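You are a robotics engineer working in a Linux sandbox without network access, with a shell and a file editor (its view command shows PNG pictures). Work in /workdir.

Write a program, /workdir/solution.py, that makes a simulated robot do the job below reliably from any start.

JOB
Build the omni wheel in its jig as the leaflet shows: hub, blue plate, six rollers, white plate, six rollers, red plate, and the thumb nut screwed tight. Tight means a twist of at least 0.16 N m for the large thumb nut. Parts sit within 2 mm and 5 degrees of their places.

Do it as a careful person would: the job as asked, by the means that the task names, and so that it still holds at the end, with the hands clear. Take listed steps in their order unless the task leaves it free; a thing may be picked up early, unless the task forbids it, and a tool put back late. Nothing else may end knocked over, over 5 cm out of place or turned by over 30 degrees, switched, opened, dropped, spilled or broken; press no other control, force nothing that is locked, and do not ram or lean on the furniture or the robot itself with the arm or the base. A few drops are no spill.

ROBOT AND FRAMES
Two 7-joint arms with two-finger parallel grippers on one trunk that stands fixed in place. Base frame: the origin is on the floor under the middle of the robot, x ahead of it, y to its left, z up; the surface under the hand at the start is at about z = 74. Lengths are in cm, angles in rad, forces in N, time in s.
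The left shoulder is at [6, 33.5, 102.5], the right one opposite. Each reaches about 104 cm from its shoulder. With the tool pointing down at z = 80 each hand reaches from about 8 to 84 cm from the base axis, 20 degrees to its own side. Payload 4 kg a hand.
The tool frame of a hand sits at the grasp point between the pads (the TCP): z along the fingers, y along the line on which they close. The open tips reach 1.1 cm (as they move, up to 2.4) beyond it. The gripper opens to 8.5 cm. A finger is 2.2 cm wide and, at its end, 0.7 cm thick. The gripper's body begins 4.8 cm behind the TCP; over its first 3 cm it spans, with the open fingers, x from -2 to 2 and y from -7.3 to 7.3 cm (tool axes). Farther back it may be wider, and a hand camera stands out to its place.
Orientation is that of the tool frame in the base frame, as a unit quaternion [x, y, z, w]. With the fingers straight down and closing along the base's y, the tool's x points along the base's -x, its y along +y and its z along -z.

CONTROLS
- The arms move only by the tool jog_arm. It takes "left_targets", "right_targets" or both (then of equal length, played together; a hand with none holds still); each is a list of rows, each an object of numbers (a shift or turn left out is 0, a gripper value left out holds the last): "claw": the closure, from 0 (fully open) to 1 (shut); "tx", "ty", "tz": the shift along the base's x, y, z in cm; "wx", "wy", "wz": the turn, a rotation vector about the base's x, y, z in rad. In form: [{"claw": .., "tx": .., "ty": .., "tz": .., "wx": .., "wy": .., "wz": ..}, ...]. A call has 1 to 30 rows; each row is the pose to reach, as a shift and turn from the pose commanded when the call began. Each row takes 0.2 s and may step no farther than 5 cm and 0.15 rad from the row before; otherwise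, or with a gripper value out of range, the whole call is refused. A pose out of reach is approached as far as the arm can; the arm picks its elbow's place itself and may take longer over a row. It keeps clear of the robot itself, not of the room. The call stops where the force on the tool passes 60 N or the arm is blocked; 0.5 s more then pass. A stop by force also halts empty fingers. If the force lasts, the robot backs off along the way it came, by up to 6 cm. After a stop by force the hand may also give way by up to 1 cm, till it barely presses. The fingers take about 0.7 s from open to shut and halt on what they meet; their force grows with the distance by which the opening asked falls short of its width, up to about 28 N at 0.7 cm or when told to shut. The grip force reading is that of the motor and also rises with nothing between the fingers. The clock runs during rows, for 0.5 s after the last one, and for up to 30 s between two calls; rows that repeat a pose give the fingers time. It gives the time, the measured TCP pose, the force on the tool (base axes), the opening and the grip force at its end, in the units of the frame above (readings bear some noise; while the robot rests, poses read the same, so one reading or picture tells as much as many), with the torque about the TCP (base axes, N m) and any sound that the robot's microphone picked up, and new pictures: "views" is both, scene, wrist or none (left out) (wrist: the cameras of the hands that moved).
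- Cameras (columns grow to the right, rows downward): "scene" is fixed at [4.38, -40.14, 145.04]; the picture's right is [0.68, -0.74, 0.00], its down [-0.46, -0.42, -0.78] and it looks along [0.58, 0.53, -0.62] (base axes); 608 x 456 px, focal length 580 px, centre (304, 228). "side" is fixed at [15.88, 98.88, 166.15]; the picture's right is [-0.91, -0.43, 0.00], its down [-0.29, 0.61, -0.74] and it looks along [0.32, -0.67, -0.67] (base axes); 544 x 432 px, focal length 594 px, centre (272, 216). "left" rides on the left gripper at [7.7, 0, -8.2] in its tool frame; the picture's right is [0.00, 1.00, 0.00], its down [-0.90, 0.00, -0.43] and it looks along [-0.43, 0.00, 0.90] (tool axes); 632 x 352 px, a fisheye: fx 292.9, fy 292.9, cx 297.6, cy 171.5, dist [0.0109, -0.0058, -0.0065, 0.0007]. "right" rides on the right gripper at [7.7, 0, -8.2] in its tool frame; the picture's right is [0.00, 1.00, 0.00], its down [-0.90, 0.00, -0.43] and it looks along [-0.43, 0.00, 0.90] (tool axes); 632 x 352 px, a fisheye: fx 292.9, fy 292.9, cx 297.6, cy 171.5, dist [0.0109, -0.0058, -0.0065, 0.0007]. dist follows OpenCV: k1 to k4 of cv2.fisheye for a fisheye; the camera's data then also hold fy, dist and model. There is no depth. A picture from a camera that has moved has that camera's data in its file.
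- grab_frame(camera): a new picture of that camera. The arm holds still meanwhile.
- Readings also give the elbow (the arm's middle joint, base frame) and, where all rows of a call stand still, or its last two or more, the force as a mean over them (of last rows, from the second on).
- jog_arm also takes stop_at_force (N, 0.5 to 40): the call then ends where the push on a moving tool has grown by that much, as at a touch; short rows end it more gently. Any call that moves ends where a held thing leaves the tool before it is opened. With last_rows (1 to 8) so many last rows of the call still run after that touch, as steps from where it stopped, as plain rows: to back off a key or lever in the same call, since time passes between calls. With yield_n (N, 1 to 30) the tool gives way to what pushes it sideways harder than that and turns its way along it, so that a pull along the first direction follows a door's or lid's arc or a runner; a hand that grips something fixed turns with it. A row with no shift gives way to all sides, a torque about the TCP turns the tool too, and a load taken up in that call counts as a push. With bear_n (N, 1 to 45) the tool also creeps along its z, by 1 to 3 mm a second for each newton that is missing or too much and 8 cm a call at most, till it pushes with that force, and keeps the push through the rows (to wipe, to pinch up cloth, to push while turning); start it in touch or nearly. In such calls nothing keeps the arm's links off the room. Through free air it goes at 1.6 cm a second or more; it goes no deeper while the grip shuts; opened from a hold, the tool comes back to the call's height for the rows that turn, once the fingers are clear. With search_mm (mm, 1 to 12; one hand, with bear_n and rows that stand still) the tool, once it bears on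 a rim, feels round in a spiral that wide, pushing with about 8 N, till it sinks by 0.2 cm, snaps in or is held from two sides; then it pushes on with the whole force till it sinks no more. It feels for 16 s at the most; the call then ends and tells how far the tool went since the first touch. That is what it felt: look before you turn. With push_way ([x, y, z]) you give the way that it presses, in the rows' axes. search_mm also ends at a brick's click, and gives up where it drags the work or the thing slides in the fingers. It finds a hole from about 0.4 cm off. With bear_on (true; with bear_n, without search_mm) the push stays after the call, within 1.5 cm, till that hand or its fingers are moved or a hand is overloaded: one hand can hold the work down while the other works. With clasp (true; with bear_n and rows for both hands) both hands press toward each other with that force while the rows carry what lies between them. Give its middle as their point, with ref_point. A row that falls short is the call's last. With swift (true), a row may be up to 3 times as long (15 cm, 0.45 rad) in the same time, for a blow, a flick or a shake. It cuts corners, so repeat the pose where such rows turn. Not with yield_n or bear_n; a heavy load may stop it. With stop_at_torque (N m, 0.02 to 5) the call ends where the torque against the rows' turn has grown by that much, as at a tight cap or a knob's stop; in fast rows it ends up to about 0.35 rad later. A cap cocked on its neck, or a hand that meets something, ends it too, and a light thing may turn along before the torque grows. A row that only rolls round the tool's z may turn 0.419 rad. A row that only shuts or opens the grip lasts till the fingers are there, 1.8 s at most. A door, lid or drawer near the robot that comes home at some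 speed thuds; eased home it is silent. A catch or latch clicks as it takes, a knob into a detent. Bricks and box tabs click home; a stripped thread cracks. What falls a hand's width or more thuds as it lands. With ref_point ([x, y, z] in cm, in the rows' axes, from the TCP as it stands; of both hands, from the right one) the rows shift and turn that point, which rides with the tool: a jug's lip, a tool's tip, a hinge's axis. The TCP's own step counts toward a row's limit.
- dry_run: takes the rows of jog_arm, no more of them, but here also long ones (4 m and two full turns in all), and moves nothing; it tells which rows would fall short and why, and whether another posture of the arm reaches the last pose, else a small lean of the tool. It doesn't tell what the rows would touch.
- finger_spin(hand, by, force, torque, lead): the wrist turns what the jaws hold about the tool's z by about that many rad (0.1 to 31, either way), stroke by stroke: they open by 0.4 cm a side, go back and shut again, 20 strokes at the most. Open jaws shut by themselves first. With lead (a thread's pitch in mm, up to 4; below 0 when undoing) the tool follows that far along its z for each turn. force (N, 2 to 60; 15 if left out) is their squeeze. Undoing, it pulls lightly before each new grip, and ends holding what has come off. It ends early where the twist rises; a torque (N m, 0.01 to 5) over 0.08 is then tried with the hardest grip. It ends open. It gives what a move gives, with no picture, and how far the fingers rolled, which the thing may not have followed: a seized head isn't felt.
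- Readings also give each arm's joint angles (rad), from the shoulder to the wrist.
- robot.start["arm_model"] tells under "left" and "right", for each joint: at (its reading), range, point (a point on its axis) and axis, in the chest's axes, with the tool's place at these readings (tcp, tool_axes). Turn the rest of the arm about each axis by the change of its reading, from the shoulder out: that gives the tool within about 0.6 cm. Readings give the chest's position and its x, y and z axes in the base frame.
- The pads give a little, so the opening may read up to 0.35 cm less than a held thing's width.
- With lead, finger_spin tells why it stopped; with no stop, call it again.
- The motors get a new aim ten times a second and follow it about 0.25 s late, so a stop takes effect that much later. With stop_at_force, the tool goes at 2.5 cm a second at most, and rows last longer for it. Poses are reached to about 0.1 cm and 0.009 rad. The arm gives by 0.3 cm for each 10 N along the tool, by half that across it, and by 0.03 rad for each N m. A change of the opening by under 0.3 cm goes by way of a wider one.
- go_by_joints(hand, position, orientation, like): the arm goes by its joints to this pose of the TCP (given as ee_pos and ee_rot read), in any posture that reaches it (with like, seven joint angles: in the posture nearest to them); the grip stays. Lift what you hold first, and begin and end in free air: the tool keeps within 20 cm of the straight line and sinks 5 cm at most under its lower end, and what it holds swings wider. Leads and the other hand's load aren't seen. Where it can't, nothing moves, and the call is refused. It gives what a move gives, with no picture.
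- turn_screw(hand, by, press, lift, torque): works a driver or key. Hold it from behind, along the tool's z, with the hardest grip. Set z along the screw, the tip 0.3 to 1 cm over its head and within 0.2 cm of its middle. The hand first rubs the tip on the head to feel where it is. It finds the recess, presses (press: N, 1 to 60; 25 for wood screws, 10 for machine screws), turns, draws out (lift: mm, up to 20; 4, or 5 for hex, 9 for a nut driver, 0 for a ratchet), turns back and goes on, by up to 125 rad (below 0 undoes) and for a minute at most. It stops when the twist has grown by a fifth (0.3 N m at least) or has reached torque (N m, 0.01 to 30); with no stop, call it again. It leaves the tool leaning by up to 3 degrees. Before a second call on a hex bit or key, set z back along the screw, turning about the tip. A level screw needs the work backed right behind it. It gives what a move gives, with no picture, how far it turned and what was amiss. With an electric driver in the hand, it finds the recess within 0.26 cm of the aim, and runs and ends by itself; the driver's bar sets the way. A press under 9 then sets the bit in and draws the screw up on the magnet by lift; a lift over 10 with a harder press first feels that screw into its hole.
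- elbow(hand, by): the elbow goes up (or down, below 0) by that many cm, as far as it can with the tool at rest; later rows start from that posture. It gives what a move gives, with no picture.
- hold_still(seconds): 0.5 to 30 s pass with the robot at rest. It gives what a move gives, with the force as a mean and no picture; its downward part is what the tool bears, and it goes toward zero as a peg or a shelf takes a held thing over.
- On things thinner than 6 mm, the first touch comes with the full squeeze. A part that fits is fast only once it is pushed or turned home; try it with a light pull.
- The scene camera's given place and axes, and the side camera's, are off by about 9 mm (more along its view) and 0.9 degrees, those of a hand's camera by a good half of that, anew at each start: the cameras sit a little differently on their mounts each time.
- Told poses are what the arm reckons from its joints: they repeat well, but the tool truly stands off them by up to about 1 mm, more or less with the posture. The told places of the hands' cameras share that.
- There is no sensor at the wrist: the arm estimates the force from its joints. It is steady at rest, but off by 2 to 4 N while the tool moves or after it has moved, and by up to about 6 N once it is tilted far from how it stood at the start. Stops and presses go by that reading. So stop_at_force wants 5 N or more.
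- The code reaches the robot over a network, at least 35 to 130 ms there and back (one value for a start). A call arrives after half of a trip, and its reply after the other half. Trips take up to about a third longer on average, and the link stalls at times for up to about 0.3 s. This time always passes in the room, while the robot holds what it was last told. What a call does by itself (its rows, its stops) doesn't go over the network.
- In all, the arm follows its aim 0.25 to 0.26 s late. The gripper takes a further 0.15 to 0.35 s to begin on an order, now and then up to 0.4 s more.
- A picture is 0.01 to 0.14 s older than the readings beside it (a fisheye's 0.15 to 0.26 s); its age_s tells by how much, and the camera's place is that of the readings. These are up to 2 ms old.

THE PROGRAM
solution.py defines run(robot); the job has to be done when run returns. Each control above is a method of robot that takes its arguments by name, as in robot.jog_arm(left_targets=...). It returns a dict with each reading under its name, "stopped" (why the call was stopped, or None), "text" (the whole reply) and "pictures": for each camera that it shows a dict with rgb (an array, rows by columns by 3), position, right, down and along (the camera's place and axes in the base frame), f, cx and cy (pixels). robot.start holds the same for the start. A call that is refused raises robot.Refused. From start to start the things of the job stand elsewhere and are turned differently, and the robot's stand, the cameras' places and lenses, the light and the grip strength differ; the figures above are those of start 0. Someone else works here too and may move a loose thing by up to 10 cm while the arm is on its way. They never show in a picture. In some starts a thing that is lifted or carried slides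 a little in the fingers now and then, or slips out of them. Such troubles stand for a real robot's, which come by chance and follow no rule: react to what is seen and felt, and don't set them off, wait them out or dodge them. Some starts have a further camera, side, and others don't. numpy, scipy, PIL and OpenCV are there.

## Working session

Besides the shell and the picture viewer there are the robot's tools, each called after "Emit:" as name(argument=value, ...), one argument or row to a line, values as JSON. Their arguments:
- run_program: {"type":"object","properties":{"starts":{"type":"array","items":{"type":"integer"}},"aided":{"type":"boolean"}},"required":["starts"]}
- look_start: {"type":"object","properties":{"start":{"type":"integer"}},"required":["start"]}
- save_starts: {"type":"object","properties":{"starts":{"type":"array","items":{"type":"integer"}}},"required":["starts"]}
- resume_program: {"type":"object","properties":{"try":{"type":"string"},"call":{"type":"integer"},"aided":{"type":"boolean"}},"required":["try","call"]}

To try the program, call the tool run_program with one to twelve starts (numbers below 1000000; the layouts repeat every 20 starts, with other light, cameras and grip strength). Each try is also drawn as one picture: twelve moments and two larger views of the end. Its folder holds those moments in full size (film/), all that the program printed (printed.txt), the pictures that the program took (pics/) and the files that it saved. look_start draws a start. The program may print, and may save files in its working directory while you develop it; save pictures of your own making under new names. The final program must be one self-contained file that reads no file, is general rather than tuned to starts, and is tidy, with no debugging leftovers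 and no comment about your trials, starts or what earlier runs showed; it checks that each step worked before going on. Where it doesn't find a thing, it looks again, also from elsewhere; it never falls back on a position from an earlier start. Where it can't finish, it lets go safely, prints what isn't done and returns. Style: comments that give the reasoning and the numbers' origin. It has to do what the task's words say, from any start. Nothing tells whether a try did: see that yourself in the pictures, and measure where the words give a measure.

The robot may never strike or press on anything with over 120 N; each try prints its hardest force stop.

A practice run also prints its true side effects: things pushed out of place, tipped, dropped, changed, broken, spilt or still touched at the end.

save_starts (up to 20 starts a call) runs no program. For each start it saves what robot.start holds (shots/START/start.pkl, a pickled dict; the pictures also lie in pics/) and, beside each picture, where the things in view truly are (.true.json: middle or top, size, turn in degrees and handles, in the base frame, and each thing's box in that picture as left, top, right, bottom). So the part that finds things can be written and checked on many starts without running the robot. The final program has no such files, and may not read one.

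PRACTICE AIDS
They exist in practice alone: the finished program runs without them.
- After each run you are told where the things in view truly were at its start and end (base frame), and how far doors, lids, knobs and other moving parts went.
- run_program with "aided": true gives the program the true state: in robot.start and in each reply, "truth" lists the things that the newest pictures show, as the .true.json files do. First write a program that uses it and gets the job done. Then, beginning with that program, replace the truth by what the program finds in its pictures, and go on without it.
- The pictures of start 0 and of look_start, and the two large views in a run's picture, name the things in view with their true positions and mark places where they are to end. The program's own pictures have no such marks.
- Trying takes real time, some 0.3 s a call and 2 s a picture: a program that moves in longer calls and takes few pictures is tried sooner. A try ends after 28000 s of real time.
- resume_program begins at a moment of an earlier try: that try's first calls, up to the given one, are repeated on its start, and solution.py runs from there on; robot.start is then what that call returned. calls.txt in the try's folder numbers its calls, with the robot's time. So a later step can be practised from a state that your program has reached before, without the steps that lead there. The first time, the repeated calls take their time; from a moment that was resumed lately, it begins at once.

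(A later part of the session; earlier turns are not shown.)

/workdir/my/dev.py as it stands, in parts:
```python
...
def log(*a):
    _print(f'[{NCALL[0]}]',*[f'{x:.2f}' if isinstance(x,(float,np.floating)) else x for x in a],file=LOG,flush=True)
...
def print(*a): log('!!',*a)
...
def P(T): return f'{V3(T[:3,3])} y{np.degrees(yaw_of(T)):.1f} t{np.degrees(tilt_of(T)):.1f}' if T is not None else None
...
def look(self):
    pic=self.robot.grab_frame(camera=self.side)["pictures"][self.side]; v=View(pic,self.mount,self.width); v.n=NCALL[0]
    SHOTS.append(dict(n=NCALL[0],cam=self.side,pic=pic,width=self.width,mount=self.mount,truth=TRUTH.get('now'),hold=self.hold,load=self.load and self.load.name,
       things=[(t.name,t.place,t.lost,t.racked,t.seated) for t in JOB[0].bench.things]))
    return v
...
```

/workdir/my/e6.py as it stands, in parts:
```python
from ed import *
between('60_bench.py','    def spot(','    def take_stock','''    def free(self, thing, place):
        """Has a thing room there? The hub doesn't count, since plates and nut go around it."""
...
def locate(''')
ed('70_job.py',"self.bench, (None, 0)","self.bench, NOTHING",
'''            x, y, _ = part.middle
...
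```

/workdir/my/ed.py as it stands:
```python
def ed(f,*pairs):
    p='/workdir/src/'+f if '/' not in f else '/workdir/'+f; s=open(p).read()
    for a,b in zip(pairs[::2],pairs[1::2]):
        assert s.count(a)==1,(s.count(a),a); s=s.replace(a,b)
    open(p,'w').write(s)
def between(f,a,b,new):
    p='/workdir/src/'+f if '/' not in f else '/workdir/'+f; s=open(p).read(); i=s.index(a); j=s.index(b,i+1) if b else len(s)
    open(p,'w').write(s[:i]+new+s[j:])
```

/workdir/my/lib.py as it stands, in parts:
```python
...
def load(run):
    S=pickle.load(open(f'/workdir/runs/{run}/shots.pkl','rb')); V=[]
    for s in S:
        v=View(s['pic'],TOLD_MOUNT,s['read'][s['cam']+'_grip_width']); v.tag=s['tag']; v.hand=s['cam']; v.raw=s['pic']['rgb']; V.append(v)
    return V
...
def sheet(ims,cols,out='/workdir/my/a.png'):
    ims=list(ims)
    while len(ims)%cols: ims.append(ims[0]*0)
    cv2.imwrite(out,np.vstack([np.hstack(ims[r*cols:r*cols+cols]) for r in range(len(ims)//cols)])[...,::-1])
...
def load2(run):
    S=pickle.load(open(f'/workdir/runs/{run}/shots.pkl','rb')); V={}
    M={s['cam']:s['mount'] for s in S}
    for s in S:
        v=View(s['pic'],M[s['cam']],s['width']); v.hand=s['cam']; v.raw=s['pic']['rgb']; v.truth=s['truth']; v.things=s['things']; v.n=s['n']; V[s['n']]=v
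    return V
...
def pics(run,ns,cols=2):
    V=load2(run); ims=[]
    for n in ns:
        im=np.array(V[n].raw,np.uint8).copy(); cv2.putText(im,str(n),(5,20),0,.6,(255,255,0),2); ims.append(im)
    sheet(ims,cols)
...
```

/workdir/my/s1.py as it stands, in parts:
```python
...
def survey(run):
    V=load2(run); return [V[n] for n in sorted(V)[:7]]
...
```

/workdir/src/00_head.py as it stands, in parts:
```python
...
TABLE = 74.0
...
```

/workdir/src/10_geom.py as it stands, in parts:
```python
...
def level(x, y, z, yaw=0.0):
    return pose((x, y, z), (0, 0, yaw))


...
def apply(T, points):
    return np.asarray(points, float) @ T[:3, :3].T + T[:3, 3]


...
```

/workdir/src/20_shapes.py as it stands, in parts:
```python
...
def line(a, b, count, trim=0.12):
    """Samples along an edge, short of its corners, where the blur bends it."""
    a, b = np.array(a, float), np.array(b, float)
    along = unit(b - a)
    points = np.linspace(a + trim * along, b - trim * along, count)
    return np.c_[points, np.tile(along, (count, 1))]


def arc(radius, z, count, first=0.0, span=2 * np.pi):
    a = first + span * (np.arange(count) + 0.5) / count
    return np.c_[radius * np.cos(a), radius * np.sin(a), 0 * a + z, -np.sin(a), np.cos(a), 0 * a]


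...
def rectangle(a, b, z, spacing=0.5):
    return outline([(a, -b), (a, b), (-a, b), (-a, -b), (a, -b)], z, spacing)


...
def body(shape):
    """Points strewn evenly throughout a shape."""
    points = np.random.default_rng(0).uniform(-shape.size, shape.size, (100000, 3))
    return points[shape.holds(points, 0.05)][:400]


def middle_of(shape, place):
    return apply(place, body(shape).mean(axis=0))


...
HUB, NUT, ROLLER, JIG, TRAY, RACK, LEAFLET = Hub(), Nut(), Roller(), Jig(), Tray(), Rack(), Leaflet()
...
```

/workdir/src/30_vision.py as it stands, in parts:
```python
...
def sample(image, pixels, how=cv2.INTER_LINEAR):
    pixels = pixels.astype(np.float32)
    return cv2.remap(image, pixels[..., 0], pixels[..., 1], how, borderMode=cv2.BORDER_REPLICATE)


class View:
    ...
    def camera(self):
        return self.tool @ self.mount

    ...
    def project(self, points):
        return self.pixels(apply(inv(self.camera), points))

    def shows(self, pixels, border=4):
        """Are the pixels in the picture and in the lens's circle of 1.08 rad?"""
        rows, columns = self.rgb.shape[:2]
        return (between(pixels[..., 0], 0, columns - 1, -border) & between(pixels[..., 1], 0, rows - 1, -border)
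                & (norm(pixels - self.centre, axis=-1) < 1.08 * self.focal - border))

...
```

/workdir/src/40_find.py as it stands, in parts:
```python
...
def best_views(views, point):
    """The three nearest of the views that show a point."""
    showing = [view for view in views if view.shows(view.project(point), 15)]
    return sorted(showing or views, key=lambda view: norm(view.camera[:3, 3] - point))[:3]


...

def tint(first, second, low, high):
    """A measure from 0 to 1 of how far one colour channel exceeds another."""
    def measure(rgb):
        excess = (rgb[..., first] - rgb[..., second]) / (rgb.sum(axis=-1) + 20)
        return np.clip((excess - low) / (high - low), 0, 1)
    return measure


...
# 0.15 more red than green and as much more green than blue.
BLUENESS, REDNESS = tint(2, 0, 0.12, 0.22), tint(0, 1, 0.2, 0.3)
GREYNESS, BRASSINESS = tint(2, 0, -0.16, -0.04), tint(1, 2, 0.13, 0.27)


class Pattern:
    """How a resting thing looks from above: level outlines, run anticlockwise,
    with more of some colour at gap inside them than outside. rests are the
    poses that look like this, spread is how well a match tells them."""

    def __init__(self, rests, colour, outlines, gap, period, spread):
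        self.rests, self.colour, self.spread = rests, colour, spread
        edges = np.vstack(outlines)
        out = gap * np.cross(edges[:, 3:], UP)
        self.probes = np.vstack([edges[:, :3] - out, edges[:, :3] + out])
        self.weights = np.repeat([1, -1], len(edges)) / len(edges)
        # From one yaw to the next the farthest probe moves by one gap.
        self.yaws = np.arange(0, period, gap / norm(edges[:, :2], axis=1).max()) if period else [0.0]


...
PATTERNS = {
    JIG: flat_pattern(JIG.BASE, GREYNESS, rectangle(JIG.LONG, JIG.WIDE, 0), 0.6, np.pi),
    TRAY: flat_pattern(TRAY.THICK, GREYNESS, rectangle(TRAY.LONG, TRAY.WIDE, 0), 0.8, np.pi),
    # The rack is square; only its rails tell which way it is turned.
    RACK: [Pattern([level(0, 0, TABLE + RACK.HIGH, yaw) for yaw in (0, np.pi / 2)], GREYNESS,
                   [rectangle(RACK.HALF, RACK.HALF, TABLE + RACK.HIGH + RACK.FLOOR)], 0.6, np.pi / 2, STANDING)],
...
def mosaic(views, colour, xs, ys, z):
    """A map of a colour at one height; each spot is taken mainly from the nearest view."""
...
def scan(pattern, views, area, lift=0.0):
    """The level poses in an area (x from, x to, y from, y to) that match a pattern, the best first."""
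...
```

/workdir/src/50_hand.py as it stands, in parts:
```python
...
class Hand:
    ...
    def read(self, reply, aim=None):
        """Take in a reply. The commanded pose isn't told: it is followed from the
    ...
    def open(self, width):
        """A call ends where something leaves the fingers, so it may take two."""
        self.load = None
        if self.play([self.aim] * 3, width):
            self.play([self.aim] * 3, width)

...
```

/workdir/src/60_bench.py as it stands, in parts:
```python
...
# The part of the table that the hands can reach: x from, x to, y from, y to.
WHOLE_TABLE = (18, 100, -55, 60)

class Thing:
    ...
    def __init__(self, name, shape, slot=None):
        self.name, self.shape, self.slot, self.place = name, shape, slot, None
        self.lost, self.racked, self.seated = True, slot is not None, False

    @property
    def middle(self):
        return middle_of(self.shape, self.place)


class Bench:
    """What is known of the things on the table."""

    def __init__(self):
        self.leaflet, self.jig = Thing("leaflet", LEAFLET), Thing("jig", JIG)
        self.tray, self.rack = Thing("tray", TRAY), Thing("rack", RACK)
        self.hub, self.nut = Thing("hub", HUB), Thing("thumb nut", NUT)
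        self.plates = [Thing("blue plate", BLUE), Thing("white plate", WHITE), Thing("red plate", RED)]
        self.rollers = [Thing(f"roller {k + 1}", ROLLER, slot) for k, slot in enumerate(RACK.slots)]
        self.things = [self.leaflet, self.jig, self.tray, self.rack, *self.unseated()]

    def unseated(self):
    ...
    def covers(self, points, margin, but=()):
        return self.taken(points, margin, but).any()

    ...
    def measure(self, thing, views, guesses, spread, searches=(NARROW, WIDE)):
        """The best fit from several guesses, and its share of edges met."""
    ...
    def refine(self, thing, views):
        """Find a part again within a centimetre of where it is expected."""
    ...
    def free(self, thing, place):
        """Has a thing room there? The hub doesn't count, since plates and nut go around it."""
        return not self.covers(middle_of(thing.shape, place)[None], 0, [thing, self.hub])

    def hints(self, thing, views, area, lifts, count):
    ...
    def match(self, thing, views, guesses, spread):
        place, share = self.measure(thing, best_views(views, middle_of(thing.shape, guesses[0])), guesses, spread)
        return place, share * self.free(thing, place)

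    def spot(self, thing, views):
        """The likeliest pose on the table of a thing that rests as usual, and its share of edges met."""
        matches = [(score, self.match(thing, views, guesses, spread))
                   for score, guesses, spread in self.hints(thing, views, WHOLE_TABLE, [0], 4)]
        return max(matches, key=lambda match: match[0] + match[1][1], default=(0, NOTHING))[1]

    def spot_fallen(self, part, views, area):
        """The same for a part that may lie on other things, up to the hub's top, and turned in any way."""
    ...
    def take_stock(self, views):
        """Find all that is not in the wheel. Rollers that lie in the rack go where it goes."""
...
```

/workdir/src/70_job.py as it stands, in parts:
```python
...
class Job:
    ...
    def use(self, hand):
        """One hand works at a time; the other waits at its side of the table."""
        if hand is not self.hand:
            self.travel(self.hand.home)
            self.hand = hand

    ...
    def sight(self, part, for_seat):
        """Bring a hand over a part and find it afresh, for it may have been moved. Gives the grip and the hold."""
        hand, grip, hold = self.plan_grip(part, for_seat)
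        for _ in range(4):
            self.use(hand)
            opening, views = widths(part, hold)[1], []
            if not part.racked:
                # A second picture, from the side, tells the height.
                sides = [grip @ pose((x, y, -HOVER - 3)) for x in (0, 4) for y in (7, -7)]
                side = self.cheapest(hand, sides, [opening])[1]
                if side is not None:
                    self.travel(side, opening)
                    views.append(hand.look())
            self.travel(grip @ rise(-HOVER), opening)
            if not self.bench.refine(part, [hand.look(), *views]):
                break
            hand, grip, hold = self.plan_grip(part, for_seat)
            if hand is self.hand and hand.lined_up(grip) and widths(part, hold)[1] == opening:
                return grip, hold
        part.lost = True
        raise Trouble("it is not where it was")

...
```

```bash
cd /workdir/my && cat s1.py s3.py; head -30 ../runs/011_start46/log.txt | cut -c1-200; grep -n "thumb nut" ../runs/011_start46/log.txt | cut -c1-140 | head -70
```

```text
from lib import *
import sys,time,os
RUNS=sorted(os.path.basename(d) for r in ('008','009','010') for d in glob.glob(f'../runs/{r}_start*'))
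def survey(run):
    V=load2(run); return [V[n] for n in sorted(V)[:7]]
def truth(S,name):
    for v in S:
        for q in v.truth or []:
            if name in q['name']: return q
if __name__=='__main__':
    ims=[]
    for run in RUNS:
        S=survey(run); b=Bench()
        if run==RUNS[0]: print({q['name'] for v in S for q in v.truth})
        R=np.unique(np.array([q['centre'] for v in S for q in v.truth if q['name']=='roller']),axis=0); c=R.mean(0)
        p=PATTERNS[RACK][0]; o=[]
        for sc,T in scan(p,S,WHOLE_TABLE)[:4]:
            o.append(f"{sc:.2f} d{(inv(T)@np.r_[c,1])[:2].round(1)}")
        up=b.update; sh={}
        b.update=lambda th,p,s:(sh.__setitem__(th,(p,s)),up(th,p,s))[1]
        b.spot(b.rack,S,WHOLE_TABLE); T,s=sh[b.rack]
        if s<.8: print(run,len(R),f'{s:.2f}',(inv(T)@np.r_[c,1])[:3].round(1),'|',*o)
from s1 import *
A={}
for run in RUNS[int(sys.argv[1])::2]:
    S=survey(run); b=Bench(); t=time.time(); up=b.update; sh={}
    b.update=lambda th,p,s,*a:(sh.__setitem__(th.name[:3],s),up(th,p,s,*a))[1]
    b.take_stock(S)
    for k in sh: A.setdefault(k,[]).append(sh[k])
    q=truth(S,'hub'); print(run[-2:],f'{time.time()-t:.0f}s hub e{norm(apply(b.hub.place,(0,0,3.2))-q["centre"]):.1f} nut',None if b.nut.lost else b.nut.place[:3,3].round(1),None if b.nut.lost else round(np.degrees(tilt_of(b.nut.place))),f'{sh["thu"]:.2f}',end='; ')
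print({k:round(float(min(v)),2) for k,v in A.items()})
[17] spot leaflet True 0.97 (78.69,-11.86,74.46) y-12.2 t0.3 
[17] spot jig True 0.92 (59.51,-0.07,74.37) y89.8 t0.1 
[17] spot rack True 0.88 (51.13,-22.32,76.09) y88.6 t0.1 
[17] spot blue plate True 0.86 (59.03,18.02,77.06) y28.5 t0.2 err(0,-1,1) tt0
[17] spot white plate True 0.96 (59.39,31.65,78.44) y58.5 t0.1 err(1,-0,0) tt0
[17] spot red plate True 0.79 (72.06,17.68,76.90) y-1.5 t0.2 err(1,-1,1) tt0
[17] spot tray True 0.93 (65.38,24.67,74.96) y88.5 t0.1 
[17] spot thumb nut True 0.51 (63.32,-54.98,75.44) y60.4 t46.4 
[17] spot hub True 0.74 (69.02,4.29,73.92) y39.2 t0.5 err(-0,-1,-1) tt0
[17] survey [np.float64(0.94), np.float64(0.96)]
[17] == ['hub'] 30s
[21] refine hub 0.76 (68.97,4.30,74.07) y99.4 t0.1 err(-0,-1,1) tt0
[21] grip left lean0 roll0.6 hold(-0.00,-0.00,4.97)
[23] width 1.87
[23] == ['hub'] 56s
[25] held 0.67 (0.0,0.3,-0.3) (-1.0,-0.1,-0.0) err(-0,-1,1) tt1 base 0.99
[29] settle (-0.4,-0.4,-0.6)a(0.0,0.0,0.0) (-0.5,-0.4,-0.6)a(0.2,0.2,0.4) (0.4,-0.0,0.3)a(0.5,0.5,0.8) (0.3,-0.0,0.2)a(0.2,0.5,0.6)
[31]    > jog_arm the left tool went since the first touch: [-0.01, -0.04, -0.69] stopped in row 3 (left hand): it sank and bears again, or is held from two sides
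[32] insert True (-0.3,0.2,1.0) lean1
[35] check hub True 0.85 (0.2,-0.5,0.8)mm(0.2,0.2,0.0) err(1,-1,0) tt0 twist0.0
[35] == ['blue plate'] 73s
[39] refine blue plate 0.98 (59.12,18.03,77.03) y28.4 t0.2 err(1,-1,0) tt0
[39] grip left lean0 roll0.3 hold(-0.00,-0.00,1.07)
[45] settle (-0.9,-0.2,-0.9)a(0.0,0.0,0.0) (0.3,0.5,0.3)a(0.5,0.1,0.5) (-0.2,-1.3,-0.9)a(-0.2,-1.3,-0.9) (0.3,0.2,0.5)a(-0.1,-0.5,-0.3) (0.2,0.1,0.4)a(-0.3,-0.6,-0.7)
[48] width 5.47
[48] == ['blue plate'] 89s
[50] held 0.95 (-0.1,0.0,-0.2) (-0.1,0.5,-0.1) err(1,-1,0) tt1 base 0.33
[56] settle (-0.3,-0.3,0.0)a(0.0,0.0,0.0) (-0.1,-0.3,0.3)a(0.2,0.2,-0.0) (-0.2,-0.3,0.2)a(0.2,0.4,-0.2) (1.1,0.2,0.0)a(0.4,0.6,-0.4) (-0.6,0.6,-0.1)a(-0.3,0.5,-0.4) (-0.1,-0.3,-0.5)a(0.1,0.2,-0.4)
[58] insert True (0.2,0.3,0.0) lean1
[61] check blue plate True 0.96 (0.5,0.2,0.2)mm(0.0,0.1,-0.1) err(1,-0,0) tt0 twist0.0
8:[17] spot thumb nut True 0.51 (63.32,-54.98,75.44) y60.4 t46.4 
159:[274] == ['thumb nut'] 464s
160:[279] refine thumb nut 0.30 (63.49,-55.24,75.40) y59.6 t49.3 
161:[279] !! thumb nut: it is not where it was
162:[279] == ['thumb nut'] 474s
163:[286] spot_fallen thumb nut True 0.77 (66.10,-66.46,75.62) y-164.2 t120.4 
164:[286] check thumb nut False 0.77 (-404.2,530.4,-66.5)mm(103.7,61.1,1.4)  twist-1.5
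165:[286] == ['thumb nut'] 494s
166:[290] refine thumb nut 0.40 (66.24,-65.71,75.85) y-160.0 t138.9 
167:[290] !! thumb nut: it is not where it was
168:[290] == ['thumb nut'] 529s
169:[296] spot_fallen thumb nut True 0.72 (77.38,-73.35,75.57) y111.9 t120.4 
170:[296] check thumb nut False 0.72 (-190.6,-729.5,-67.0)mm(-75.3,-94.0,-1.5)  twist-1.5
171:[296] == ['thumb nut'] 543s
172:[300] refine thumb nut 0.43 (77.13,-73.29,76.36) y118.1 t135.1 
173:[300] !! thumb nut: it is not where it was
174:[300] == ['thumb nut'] 580s
175:[306] spot_fallen thumb nut True 0.71 (77.21,-73.19,75.89) y80.7 t120.6 
176:[306] check thumb nut False 0.71 (-725.5,-197.9,-63.8)mm(-120.7,5.5,-9.0)  twist-1.5
177:[306] == ['thumb nut'] 595s
178:[312] refine thumb nut 0.39 (77.43,-73.66,75.88) y87.5 t136.0 
179:[312] !! thumb nut: it is not where it was
180:[312] == ['thumb nut'] 640s
181:[318] spot_fallen thumb nut True 0.75 (75.90,-73.71,74.90) y-170.2 t122.6 
182:[318] check thumb nut False 0.75 (184.9,-731.1,-73.7)mm(7.6,-122.4,-2.0)  twist-1.5
183:[318] == ['thumb nut'] 656s
184:[323] refine thumb nut 0.88 (75.43,-73.39,76.41) y-167.0 t114.9 
185:[328] refine thumb nut 0.29 (74.94,-73.57,76.41) y-168.1 t117.5 
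186:[328] !! thumb nut: it is not where it was
187:[328] == ['thumb nut'] 705s
188:[334] spot_fallen thumb nut True 0.81 (87.40,-62.92,78.28) y3.2 t66.5 
189:[334] check thumb nut False 0.81 (296.7,-619.8,-39.9)mm(-66.6,0.3,6.4)  twist-1.5
190:[334] == ['thumb nut'] 720s
191:[338] refine thumb nut 0.34 (87.84,-63.44,77.92) y7.0 t78.8 
192:[338] !! thumb nut: it is not where it was
193:[338] == ['thumb nut'] 748s
194:[344] spot_fallen thumb nut True 0.68 (85.89,-65.51,77.07) y147.9 t98.9 
195:[344] check thumb nut False 0.68 (-700.8,78.4,-52.0)mm(-90.2,-40.8,2.3)  twist-1.5
196:[344] == ['thumb nut'] 763s
197:[348] refine thumb nut 0.27 (85.92,-65.98,76.83) y148.1 t100.8 
198:[348] !! thumb nut: it is not where it was
199:[348] == ['thumb nut'] 780s
200:[354] spot_fallen thumb nut True 0.69 (85.91,-65.47,77.05) y147.5 t101.2 
201:[354] check thumb nut False 0.69 (-567.6,417.9,-52.2)mm(-101.2,-5.6,-8.4)  twist-1.5
202:[354] == ['thumb nut'] 794s
203:[358] refine thumb nut 0.72 (86.37,-65.54,76.81) y150.7 t102.7 
206:[361] !! thumb nut: the grip missed
207:[361] == ['thumb nut'] 821s
208:[365] refine thumb nut 0.66 (85.28,-65.33,76.78) y146.5 t100.3 
211:[368] !! thumb nut: the grip missed
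212:[369] !! Not done: thumb nut, tightening, straightening
```

```bash
cd /workdir/my && python -c "
from lib import *
V=load2('011_start46'); ns=list(V)[:7]; print(ns); pics('011_start46',ns,2)"
```

```text
[4, 6, 8, 11, 13, 15, 17]
```

View /workdir/my/a.png

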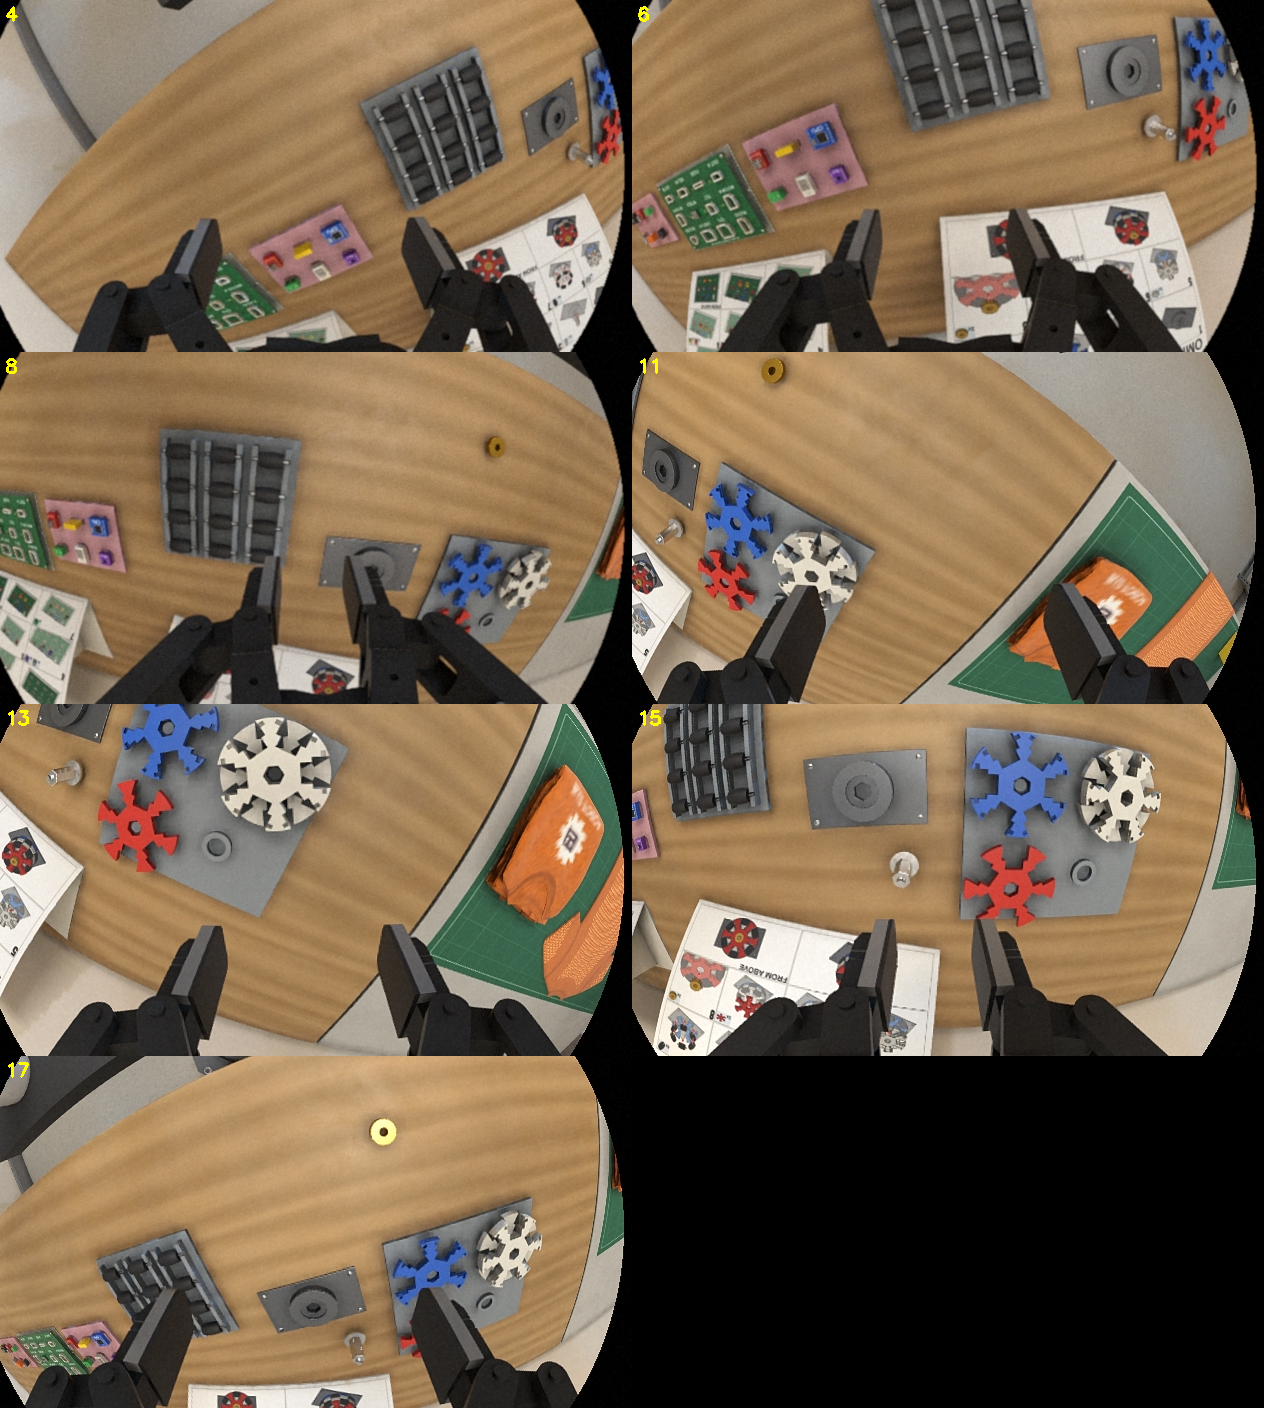

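```bash
cd /workdir/my && cat > n1.py <<'E'
from s1 import *
RUNS=sorted(os.path.basename(d) for r in ('008','009','010','011') for d in glob.glob(f'../runs/{r}_start*'))
if __name__=='__main__':
    S=survey('011_start46'); p=np.array([37.7,15.5,75.3])
    for v in S:
        u=v.project(arc(1.05,0,24)[:,:3]+p); w=v.project(arc(2.5,0,24)[:,:3]+p)
        if v.shows(u).all(): print(v.n,np.median(sample(v.rgb,u[None])[0],0),np.median(sample(v.rgb,w[None])[0],0),BRASSINESS(sample(v.rgb,u[None])).mean(),BRASSINESS(sample(v.rgb,w[None])).mean())
    for sc,T in scan(PATTERNS[NUT][0],S,WHOLE_TABLE)[:8]: print(round(float(sc),2),T[:2,3])
E
python n1.py
```

```text
8 [146.548 106.828  34.646] [160.071 125.519  84.11 ] 0.7693998 0.0
11 [155.901 114.927  33.02 ] [177.71  141.237  93.691] 0.87099844 0.0
17 [254.721 254.381 174.802] [186.497 153.319 113.097] 0.026249243 0.0
0.31 [ 57.6 -49.6]
0.23 [ 56.  -49.2]
0.2 [ 96.8 -28.8]
0.19 [ 63.6 -55. ]
0.18 [37.8 16. ]
```

```bash
cd /workdir/my && cat > n2.py <<'E'
from n1 import *
rows=[];ims=[]
for run in RUNS:
    V=load2(run)
    for n,v in V.items():
        th={t[0]:t for t in v.things}; 
        if n in sorted(V)[:7]:
            nx=[w for w in V.values() if not dict((t[0],t) for t in w.things)['thumb nut'][2]]
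            if not nx: continue
            T={t[0]:t for t in nx[0].things}['thumb nut'][1]
            if run=='011_start46': T=level(37.7,15.5,75.3)
        else: continue
        u=v.project(apply(T,arc(1.05,0,24)[:,:3])); w=v.project(apply(T,arc(2.8,-1,24)[:,:3]))
        if v.shows(u).all() and not sample(v.finger_mask,u[None]).any():
            rows.append((run,n,np.median(sample(v.rgb,u[None])[0],0),np.median(sample(v.rgb,w[None])[0],0),norm(v.camera[:3,3]-T[:3,3])))
pickle.dump(rows,open('nutcol.pkl','wb'))
import matplotlib; matplotlib.use('Agg'); import matplotlib.pyplot as plt
A=np.array([r[2] for r in rows]);B=np.array([r[3] for r in rows])
f,ax=plt.subplots(1,2,figsize=(12,6))
for X,m in((A,'o'),(B,'s')):
    s=X.sum(1)+20; ax[0].scatter((X[:,0]-X[:,1])/s,(X[:,1]-X[:,2])/s,c=np.clip(X/255,0,1),marker=m,edgecolors='k' if m=='o' else 'none')
    ax[1].scatter(s,(2*X[:,1]-X[:,0]-X[:,2])/s,c=np.clip(X/255,0,1),marker=m,edgecolors='k' if m=='o' else 'none')
plt.tight_layout();plt.savefig('a.png',dpi=80)
E
python n2.py
```

```text
Traceback (most recent call last):
  File "/workdir/my/n2.py", line 17, in <module>
    import matplotlib; matplotlib.use('Agg'); import matplotlib.pyplot as plt
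    ^^^^^^^^^^^^^^^^^
ModuleNotFoundError: No module named 'matplotlib'
```

View /workdir/my/a.png

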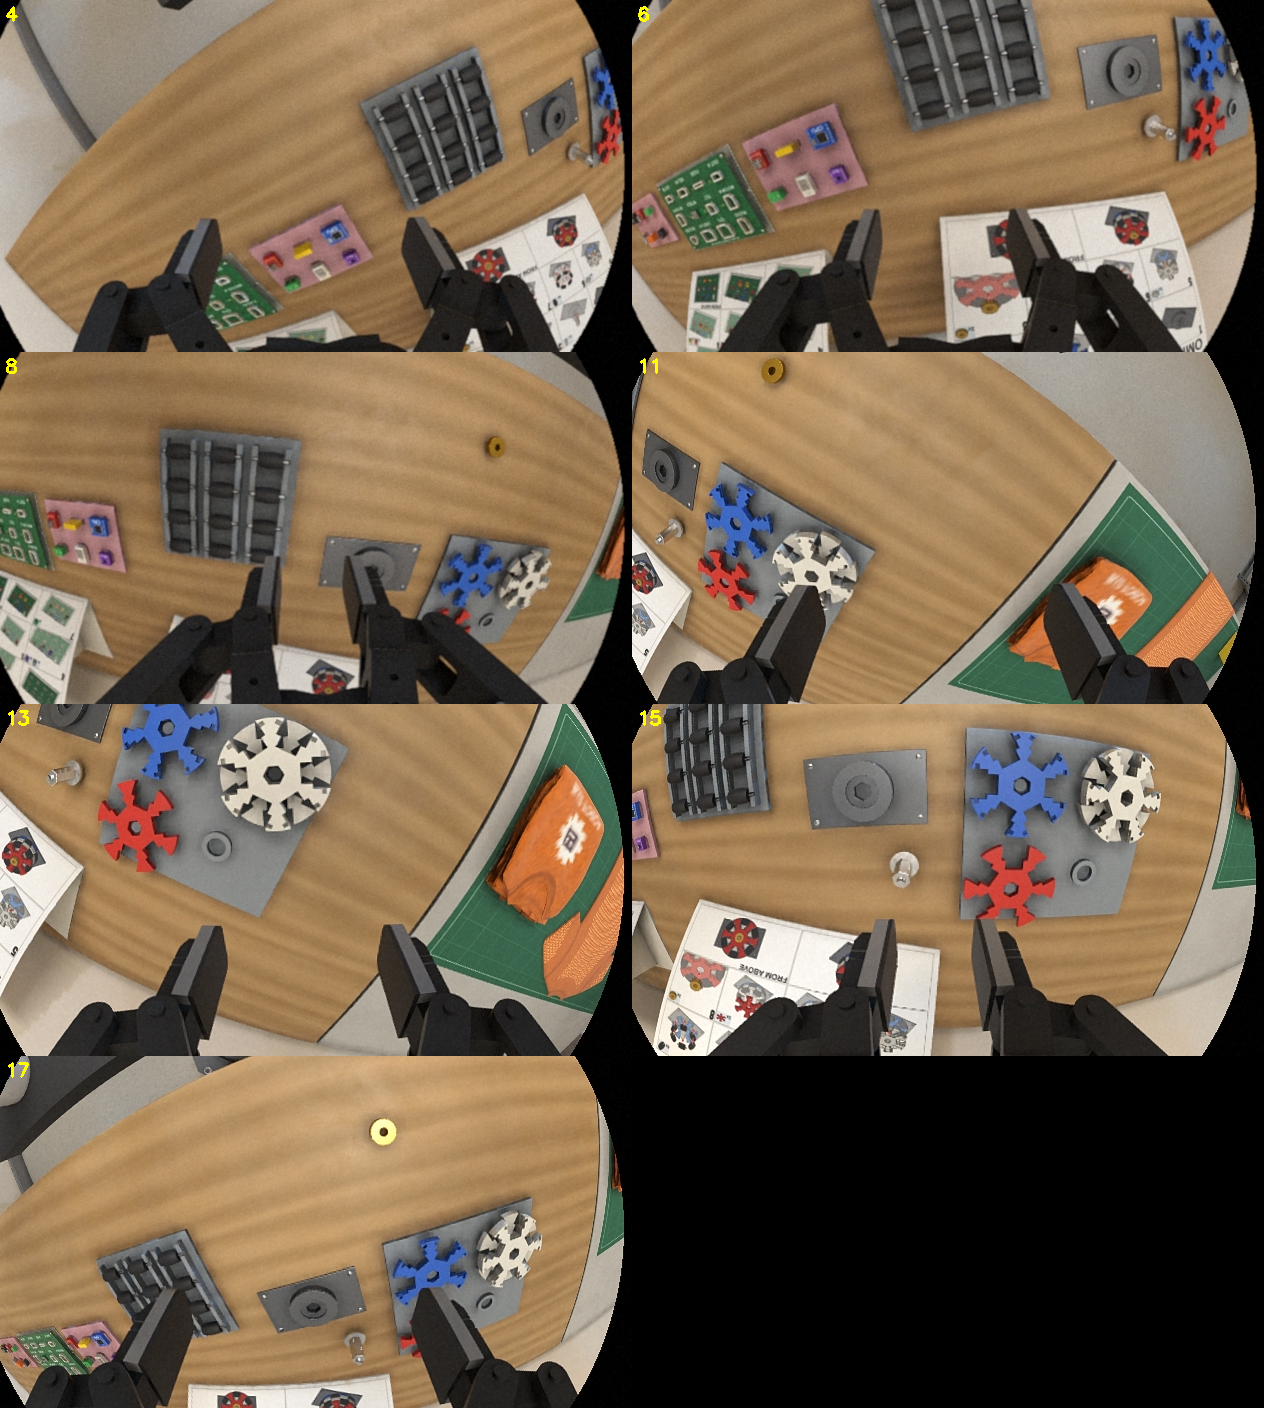

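```bash
cd /workdir/my && cat >> lib.py <<'E'
def scatter(sets,xr,yr,size=420):
    im=np.full((size,size,3),255,np.uint8)
    f=lambda x,y:(int((x-xr[0])/(xr[1]-xr[0])*(size-1)),int((yr[1]-y)/(yr[1]-yr[0])*(size-1)))
    for x in np.linspace(*xr,6): cv2.line(im,f(x,yr[0]),f(x,yr[1]),(210,)*3); cv2.putText(im,f'{x:.3g}',np.add(f(x,yr[0]),(2,-3)),0,.35,(0,0,0))
    for y in np.linspace(*yr,6): cv2.line(im,f(xr[0],y),f(xr[1],y),(210,)*3); cv2.putText(im,f'{y:.3g}',np.add(f(xr[0],y),(2,11)),0,.35,(0,0,0))
    for X,Y,c in sets:
        for x,y in zip(X,Y): cv2.circle(im,f(x,y),2,c,-1)
    return im
E
python - <<'E'
from lib import *
rows=pickle.load(open('nutcol.pkl','rb'))
A=np.array([r[2] for r in rows]);B=np.array([r[3] for r in rows]); s1=[];s2=[]
for X,c in((A,(255,0,0)),(B,(0,0,255))):
    s=X.sum(1)+20; s1.append(((X[:,0]-X[:,1])/s,(X[:,1]-X[:,2])/s,c)); s2.append((s,(2*X[:,1]-X[:,0]-X[:,2])/s,c))
sheet([scatter(s1,(-.05,.2),(-.05,.35)),scatter(s2,(100,850),(-.05,.2))],2)
E
```

```text
(no output)
```

View /workdir/my/a.png

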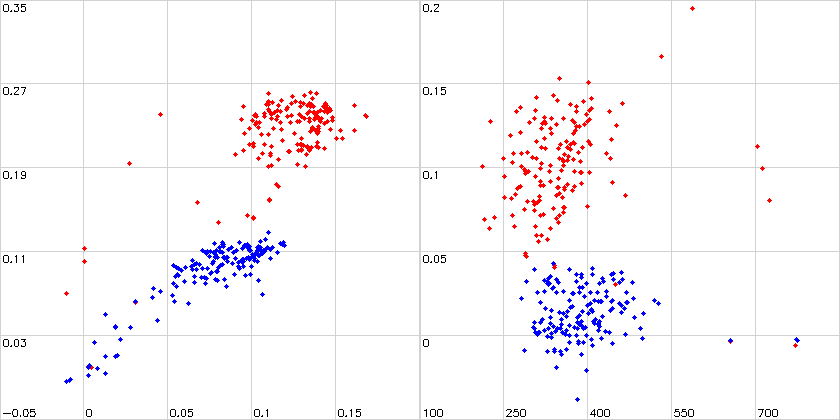

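```bash
cd /workdir/my && cat ed.py && python - <<'E'
from ed import *
between('40_find','def tint(first','class Pattern:','''def ramp(values, low, high):
    return np.clip((values - low) / (high - low), 0, 1)


def excess(rgb, more, less):
    """How far one colour channel exceeds another, as a share of the channels' sum. Wood
    has 0.05 to 0.12 more red than green, and up to 0.13 more green than blue."""
    return (rgb[..., more] - rgb[..., less]) / (rgb.sum(axis=-1) + 20)


def blueness(rgb):
    return ramp(excess(rgb, 2, 0), 0.12, 0.22)


def redness(rgb):
    return ramp(excess(rgb, 0, 1), 0.2, 0.3)


def greyness(rgb):
    return ramp(excess(rgb, 2, 0), -0.16, -0.04)


def brassiness(rgb):
    """Brass is poorer in blue than wood; where it mirrors the lamp, it glares in a pale yellow."""
    yellow = ramp(excess(rgb, 1, 2) + 0.13 * (rgb[..., 1] > 240), 0.13, 0.23)
    return yellow * between(excess(rgb, 0, 1), 0, 0.18, 0.04)


def steeliness(rgb):
    return ramp(np.ptp(rgb, axis=-1) / (rgb.sum(axis=-1) + 20), 0.16, 0.1) * ramp(rgb.max(axis=-1), 50, 80)


def blackness(rgb):
    return ramp(np.ptp(rgb, axis=-1), 35, 20) * ramp(rgb.max(axis=-1), 120, 90)


def paleness(rgb):
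    """Paper, steel and the white plate are far richer in blue than wood and grey plastic."""
    return np.log(np.clip(rgb[..., 2], 60, 230))


def darkness(rgb):
    return -np.log(np.clip(rgb.max(axis=-1), 50, 130))


''')
import re
s=open('../src/40_find.py').read()
for w in ('BLUENESS','REDNESS','GREYNESS','BRASSINESS'): s=s.replace(w,w.lower())
open('../src/40_find.py','w').write(s)
E
grep -n "class Pattern" -B4 ../src/40_find.py
cat > n3.py <<'E'
from n1 import *
C={'hub':(HUB,steeliness),'thu':(NUT,brassiness),'rol':(ROLLER,blackness)}; A={}
for run in RUNS:
    V=load2(run); ns=sorted(V); S=[V[n] for n in ns[:7]]
    for name,T,lost,_,_ in V[ns[7]].things:
        if name[:3] in C and not lost:
            if run=='011_start46' and name[0]=='t': T=level(37.7,15.5,75.3)
            sh,col=C[name[:3]]; vs=best_views(S,T[:3,3])
            c=[col(sample(v.rgb,v.project(apply(T,body(sh)))[None])).mean() for v in vs]
            A.setdefault(name[:3],[]).append((max(c),np.mean(c)))
for k,v in A.items(): print(k,np.percentile(v,[0,2,10,50],axis=0).T)
E
python n3.py
```

```text
def ed(f,*pairs):
    p='/workdir/src/'+f if '/' not in f else '/workdir/'+f; s=open(p).read()
    for a,b in zip(pairs[::2],pairs[1::2]):
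        assert s.count(a)==1,(s.count(a),a); s=s.replace(a,b)
    open(p,'w').write(s)
def between(f,a,b,new):
    p='/workdir/src/'+f if '/' not in f else '/workdir/'+f; s=open(p).read(); i=s.index(a); j=s.index(b,i+1) if b else len(s)
    open(p,'w').write(s[:i]+new+s[j:])
48-BLUENESS, REDNESS = tint(2, 0, 0.12, 0.22), tint(0, 1, 0.2, 0.3)
49-GREYNESS, BRASSINESS = tint(2, 0, -0.16, -0.04), tint(1, 2, 0.13, 0.27)
50-
51-
52:class Pattern:Traceback (most recent call last):
  File "<stdin>", line 2, in <module>
  File "/workdir/my/ed.py", line 7, in between
    p='/workdir/src/'+f if '/' not in f else '/workdir/'+f; s=open(p).read(); i=s.index(a); j=s.index(b,i+1) if b else len(s)
                                                              ~~~~^^^
FileNotFoundError: [Errno 2] No such file or directory: '/workdir/src/40_find'
Traceback (most recent call last):
  File "/workdir/my/n3.py", line 2, in <module>
    C={'hub':(HUB,steeliness),'thu':(NUT,brassiness),'rol':(ROLLER,blackness)}; A={}
                  ^^^^^^^^^^
NameError: name 'steeliness' is not defined
```

```bash
cd /workdir/my && python - <<'E'
from ed import *
between('40_find.py','def tint(first','class Pattern:','''def ramp(values, low, high):
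    return np.clip((values - low) / (high - low), 0, 1)


def excess(rgb, more, less):
    """How far one colour channel exceeds another, as a share of the channels' sum. Wood
    has 0.05 to 0.12 more red than green, and up to 0.13 more green than blue."""
    return (rgb[..., more] - rgb[..., less]) / (rgb.sum(axis=-1) + 20)


def blueness(rgb):
    return ramp(excess(rgb, 2, 0), 0.12, 0.22)


def redness(rgb):
    return ramp(excess(rgb, 0, 1), 0.2, 0.3)


def greyness(rgb):
    return ramp(excess(rgb, 2, 0), -0.16, -0.04)


def brassiness(rgb):
    """Brass is poorer in blue than wood; where it mirrors the lamp, it glares in a pale yellow."""
    yellow = ramp(excess(rgb, 1, 2) + 0.13 * (rgb[..., 1] > 240), 0.13, 0.23)
    return yellow * between(excess(rgb, 0, 1), 0, 0.18, 0.04)


def steeliness(rgb):
    return ramp(np.ptp(rgb, axis=-1) / (rgb.sum(axis=-1) + 20), 0.16, 0.1) * ramp(rgb.max(axis=-1), 50, 80)


def blackness(rgb):
    return ramp(np.ptp(rgb, axis=-1), 35, 20) * ramp(rgb.max(axis=-1), 120, 90)


def paleness(rgb):
    """Paper, steel and the white plate are far richer in blue than wood and grey plastic."""
    return np.log(np.clip(rgb[..., 2], 60, 230))


def darkness(rgb):
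    return -np.log(np.clip(rgb.max(axis=-1), 50, 130))


''')
s=open('../src/40_find.py').read()
for w in ('BLUENESS','REDNESS','GREYNESS','BRASSINESS'): s=s.replace(w,w.lower())
open('../src/40_find.py','w').write(s)
E
grep -n "class Pattern" -B4 ../src/40_find.py; python n3.py
```

```text
70-def darkness(rgb):
71-    return -np.log(np.clip(rgb.max(axis=-1), 50, 130))
72-
73-
74:class Pattern:
hub [[0.734 0.794 0.893 0.997]
 [0.591 0.625 0.73  0.907]]
rol [[0.933 0.964 0.975 0.99 ]
 [0.796 0.919 0.959 0.979]]
thu [[0.827 0.846 0.876 0.916]
 [0.424 0.459 0.594 0.823]]
```

```bash
cd /workdir/my && python - <<'E'
from ed import *
ed('60_bench.py','''        self.lost, self.racked, self.seated = True, slot is not None, False
''','''        self.lost, self.racked, self.seated = True, slot is not None, False
        self.missed_at = []
''','''        return middle_of(self.shape, self.place)

''','''        return middle_of(self.shape, self.place)

    def credit(self, place, views):
        """By edges alone, clutter can pass for a small part. So its colour has to show too (over
        70 % of a true one does), and a place counts less each time it fails a closer look."""
        colour = {HUB: steeliness, NUT: brassiness, ROLLER: blackness}.get(self.shape)
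        if colour is None:
            return 1.0
        points = apply(place, body(self.shape))
        shown = max(colour(sample(view.rgb, view.project(points[None]))).mean() for view in views)
        misses = sum(norm(points.mean(axis=0) - miss) < 2.5 for miss in self.missed_at)
        return ramp(shown, 0.2, 0.6) * 0.8 ** misses

''','''        """Has a thing room there? The hub doesn't count, since plates and nut go around it."""
        return not self.covers(middle_of(thing.shape, place)[None], 0, [thing, self.hub])
''','''        """Is there room on the table for a thing? The hub doesn't count, since plates and nut go around it."""
        middle = middle_of(thing.shape, place)
        on_table = between(middle[:2], WHOLE_TABLE[::2], WHOLE_TABLE[1::2], 0).all()
        return on_table and not self.covers(middle[None], 0, [thing, self.hub])
''','WHOLE_TABLE = (18, 100, -55, 60)','WHOLE_TABLE = np.array([18, 100, -55, 60])',
'''        place, share = self.measure(thing, best_views(views, middle_of(thing.shape, guesses[0])), guesses, spread)
        return place, share * self.free(thing, place)
''','''        views = best_views(views, middle_of(thing.shape, guesses[0]))
        place, share = self.measure(thing, views, guesses, spread)
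        return place, share * self.free(thing, place) * thing.credit(place, views)
''','WHOLE_TABLE, [0], 4)]','WHOLE_TABLE, [0], 5)]')
ed('70_job.py','''            if not self.bench.refine(part, [hand.look(), *views]):
                break
''','''            if not self.bench.refine(part, [hand.look(), *views]):
                part.missed_at.append(part.middle)
                break
''')
E
ls ../runs/011_start46 ../runs/011_start46/film; cat > n4.py <<'E'
from n1 import *
# false positives: the true place is barred
for run in RUNS[int(sys.argv[1])::6]+(['011_start46'] if sys.argv[1]=='0' else []):
    S=survey(run); b=Bench(); b.take_stock(S); o=[]; fr=b.free
    if run=='011_start46': print(P(b.nut.place))
    for part in (b.hub,b.nut,b.rollers[0]):
        if part.lost: continue
        m=part.middle; keep=part.place; part.lost=True; part.place=None; t=time.time()
        b.free=lambda th,T: fr(th,T) and norm((middle_of(th.shape,T)-m)[:2])>5
        T,s=b.spot_fallen(part,S,WHOLE_TABLE); T2,s2=b.spot(part,S); o.append(f'{part.name[:3]} {s:.2f}/{s2:.2f} {None if T is None else T[:3,3].round()} {time.time()-t:.0f}s')
        part.place=keep; part.lost=False
    print(run,*o,flush=True)
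E
python n4.py 0 > o0 2>&1 & python n4.py 3 > o1 2>&1; wait; cat o0 o1
```

```text
../runs/011_start46:
calls.txt
film
film.png
log.txt
pics
printed.txt
shots.pkl
solution.py

../runs/011_start46/film:
00_0s.png
01_30s.png
02_80s.png
03_106s.png
04_136s.png
05_172s.png
06_243s.png
07_305s.png
08_380s.png
09_469s.png
10_746s.png
11_836s.png
Still running in the background as job /tmp/bash_jobs.1000/d128d9c648fc (pid 5374).
```

```bash
cd /workdir/my && cat o0 o1; python - <<'E'
from lib import *
ims=[cv2.resize(cv2.imread(f'../runs/011_start46/film/{n}.png')[...,::-1],(456,342)) for n in ('09_469s','10_746s','11_836s')]
sheet(ims,3)
E
```

```text
008_start0 hub 0.49/0.31 [ 70. -53.  76.] 161s thu 0.61/0.34 [ 51. -44.  76.] 13s rol 0.57/0.00 [ 53. -21.  77.] 69s
008_start18 hub 0.54/0.42 [46. 55. 78.] 192s thu 0.55/0.38 [ 56. -49.  77.] 8s rol 0.85/0.22 [24.  3. 77.] 19s
008_start11 hub 0.63/0.40 [35. 59. 78.] 161s rol 0.85/0.44 [25.  4. 78.] 42s
008_start7 hub 0.51/0.14 [75. 17. 76.] 178s thu 0.57/0.54 [ 56. -44.  76.] 10s rol 0.70/0.17 [24.  2. 79.] 66s
```

View /workdir/my/a.png

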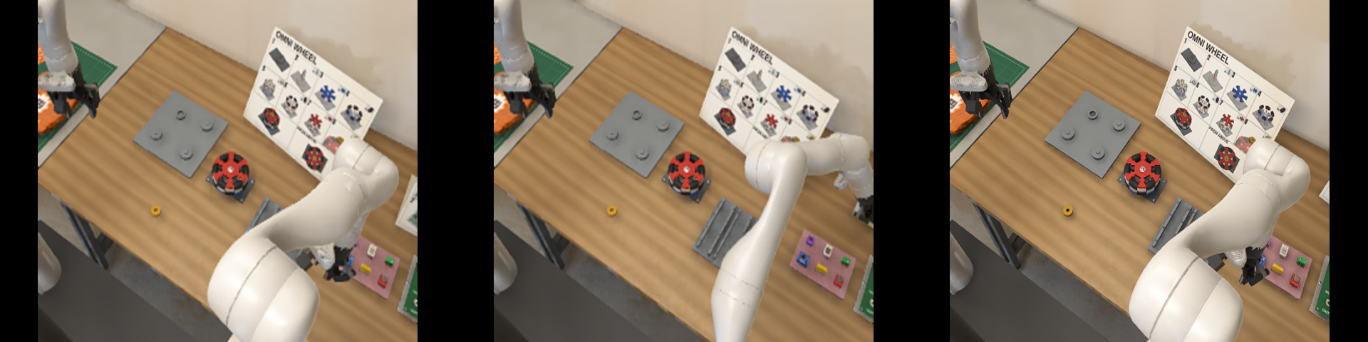

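```bash
kill -- -$(cat /tmp/bash_jobs.1000/d128d9c648fc/pid); cd /workdir/my && cat o0 o1 | tail -4; python - <<'E'
from n1 import *
ims=[]; seen=set()
xs,ys=np.arange(10,115,.5),np.arange(-75,75,.5)
for run in RUNS:
    k=int(run.split('start')[1])%20
    if k in seen or len(seen)>=20: continue
    seen.add(k); S=survey(run)
    im=np.dstack([mosaic(S,lambda r,c=c:r[...,c].copy(),xs,ys,TABLE)[0] for c in range(3)]).clip(0,255).astype(np.uint8)[::-1,::-1].copy()
    f=lambda x,y:(int((75-y)*2),int((115-x)*2))
    cv2.rectangle(im,f(100,60),f(18,-55),(255,0,255)); cv2.putText(im,str(k),(3,14),0,.5,(255,255,0),2); ims.append(im)
sheet(ims,5)
E
```

```text
008_start0 hub 0.49/0.31 [ 70. -53.  76.] 161s thu 0.61/0.34 [ 51. -44.  76.] 13s rol 0.57/0.00 [ 53. -21.  77.] 69s
008_start18 hub 0.54/0.42 [46. 55. 78.] 192s thu 0.55/0.38 [ 56. -49.  77.] 8s rol 0.85/0.22 [24.  3. 77.] 19s
008_start11 hub 0.63/0.40 [35. 59. 78.] 161s rol 0.85/0.44 [25.  4. 78.] 42s
008_start7 hub 0.51/0.14 [75. 17. 76.] 178s thu 0.57/0.54 [ 56. -44.  76.] 10s rol 0.70/0.17 [24.  2. 79.] 66s
```

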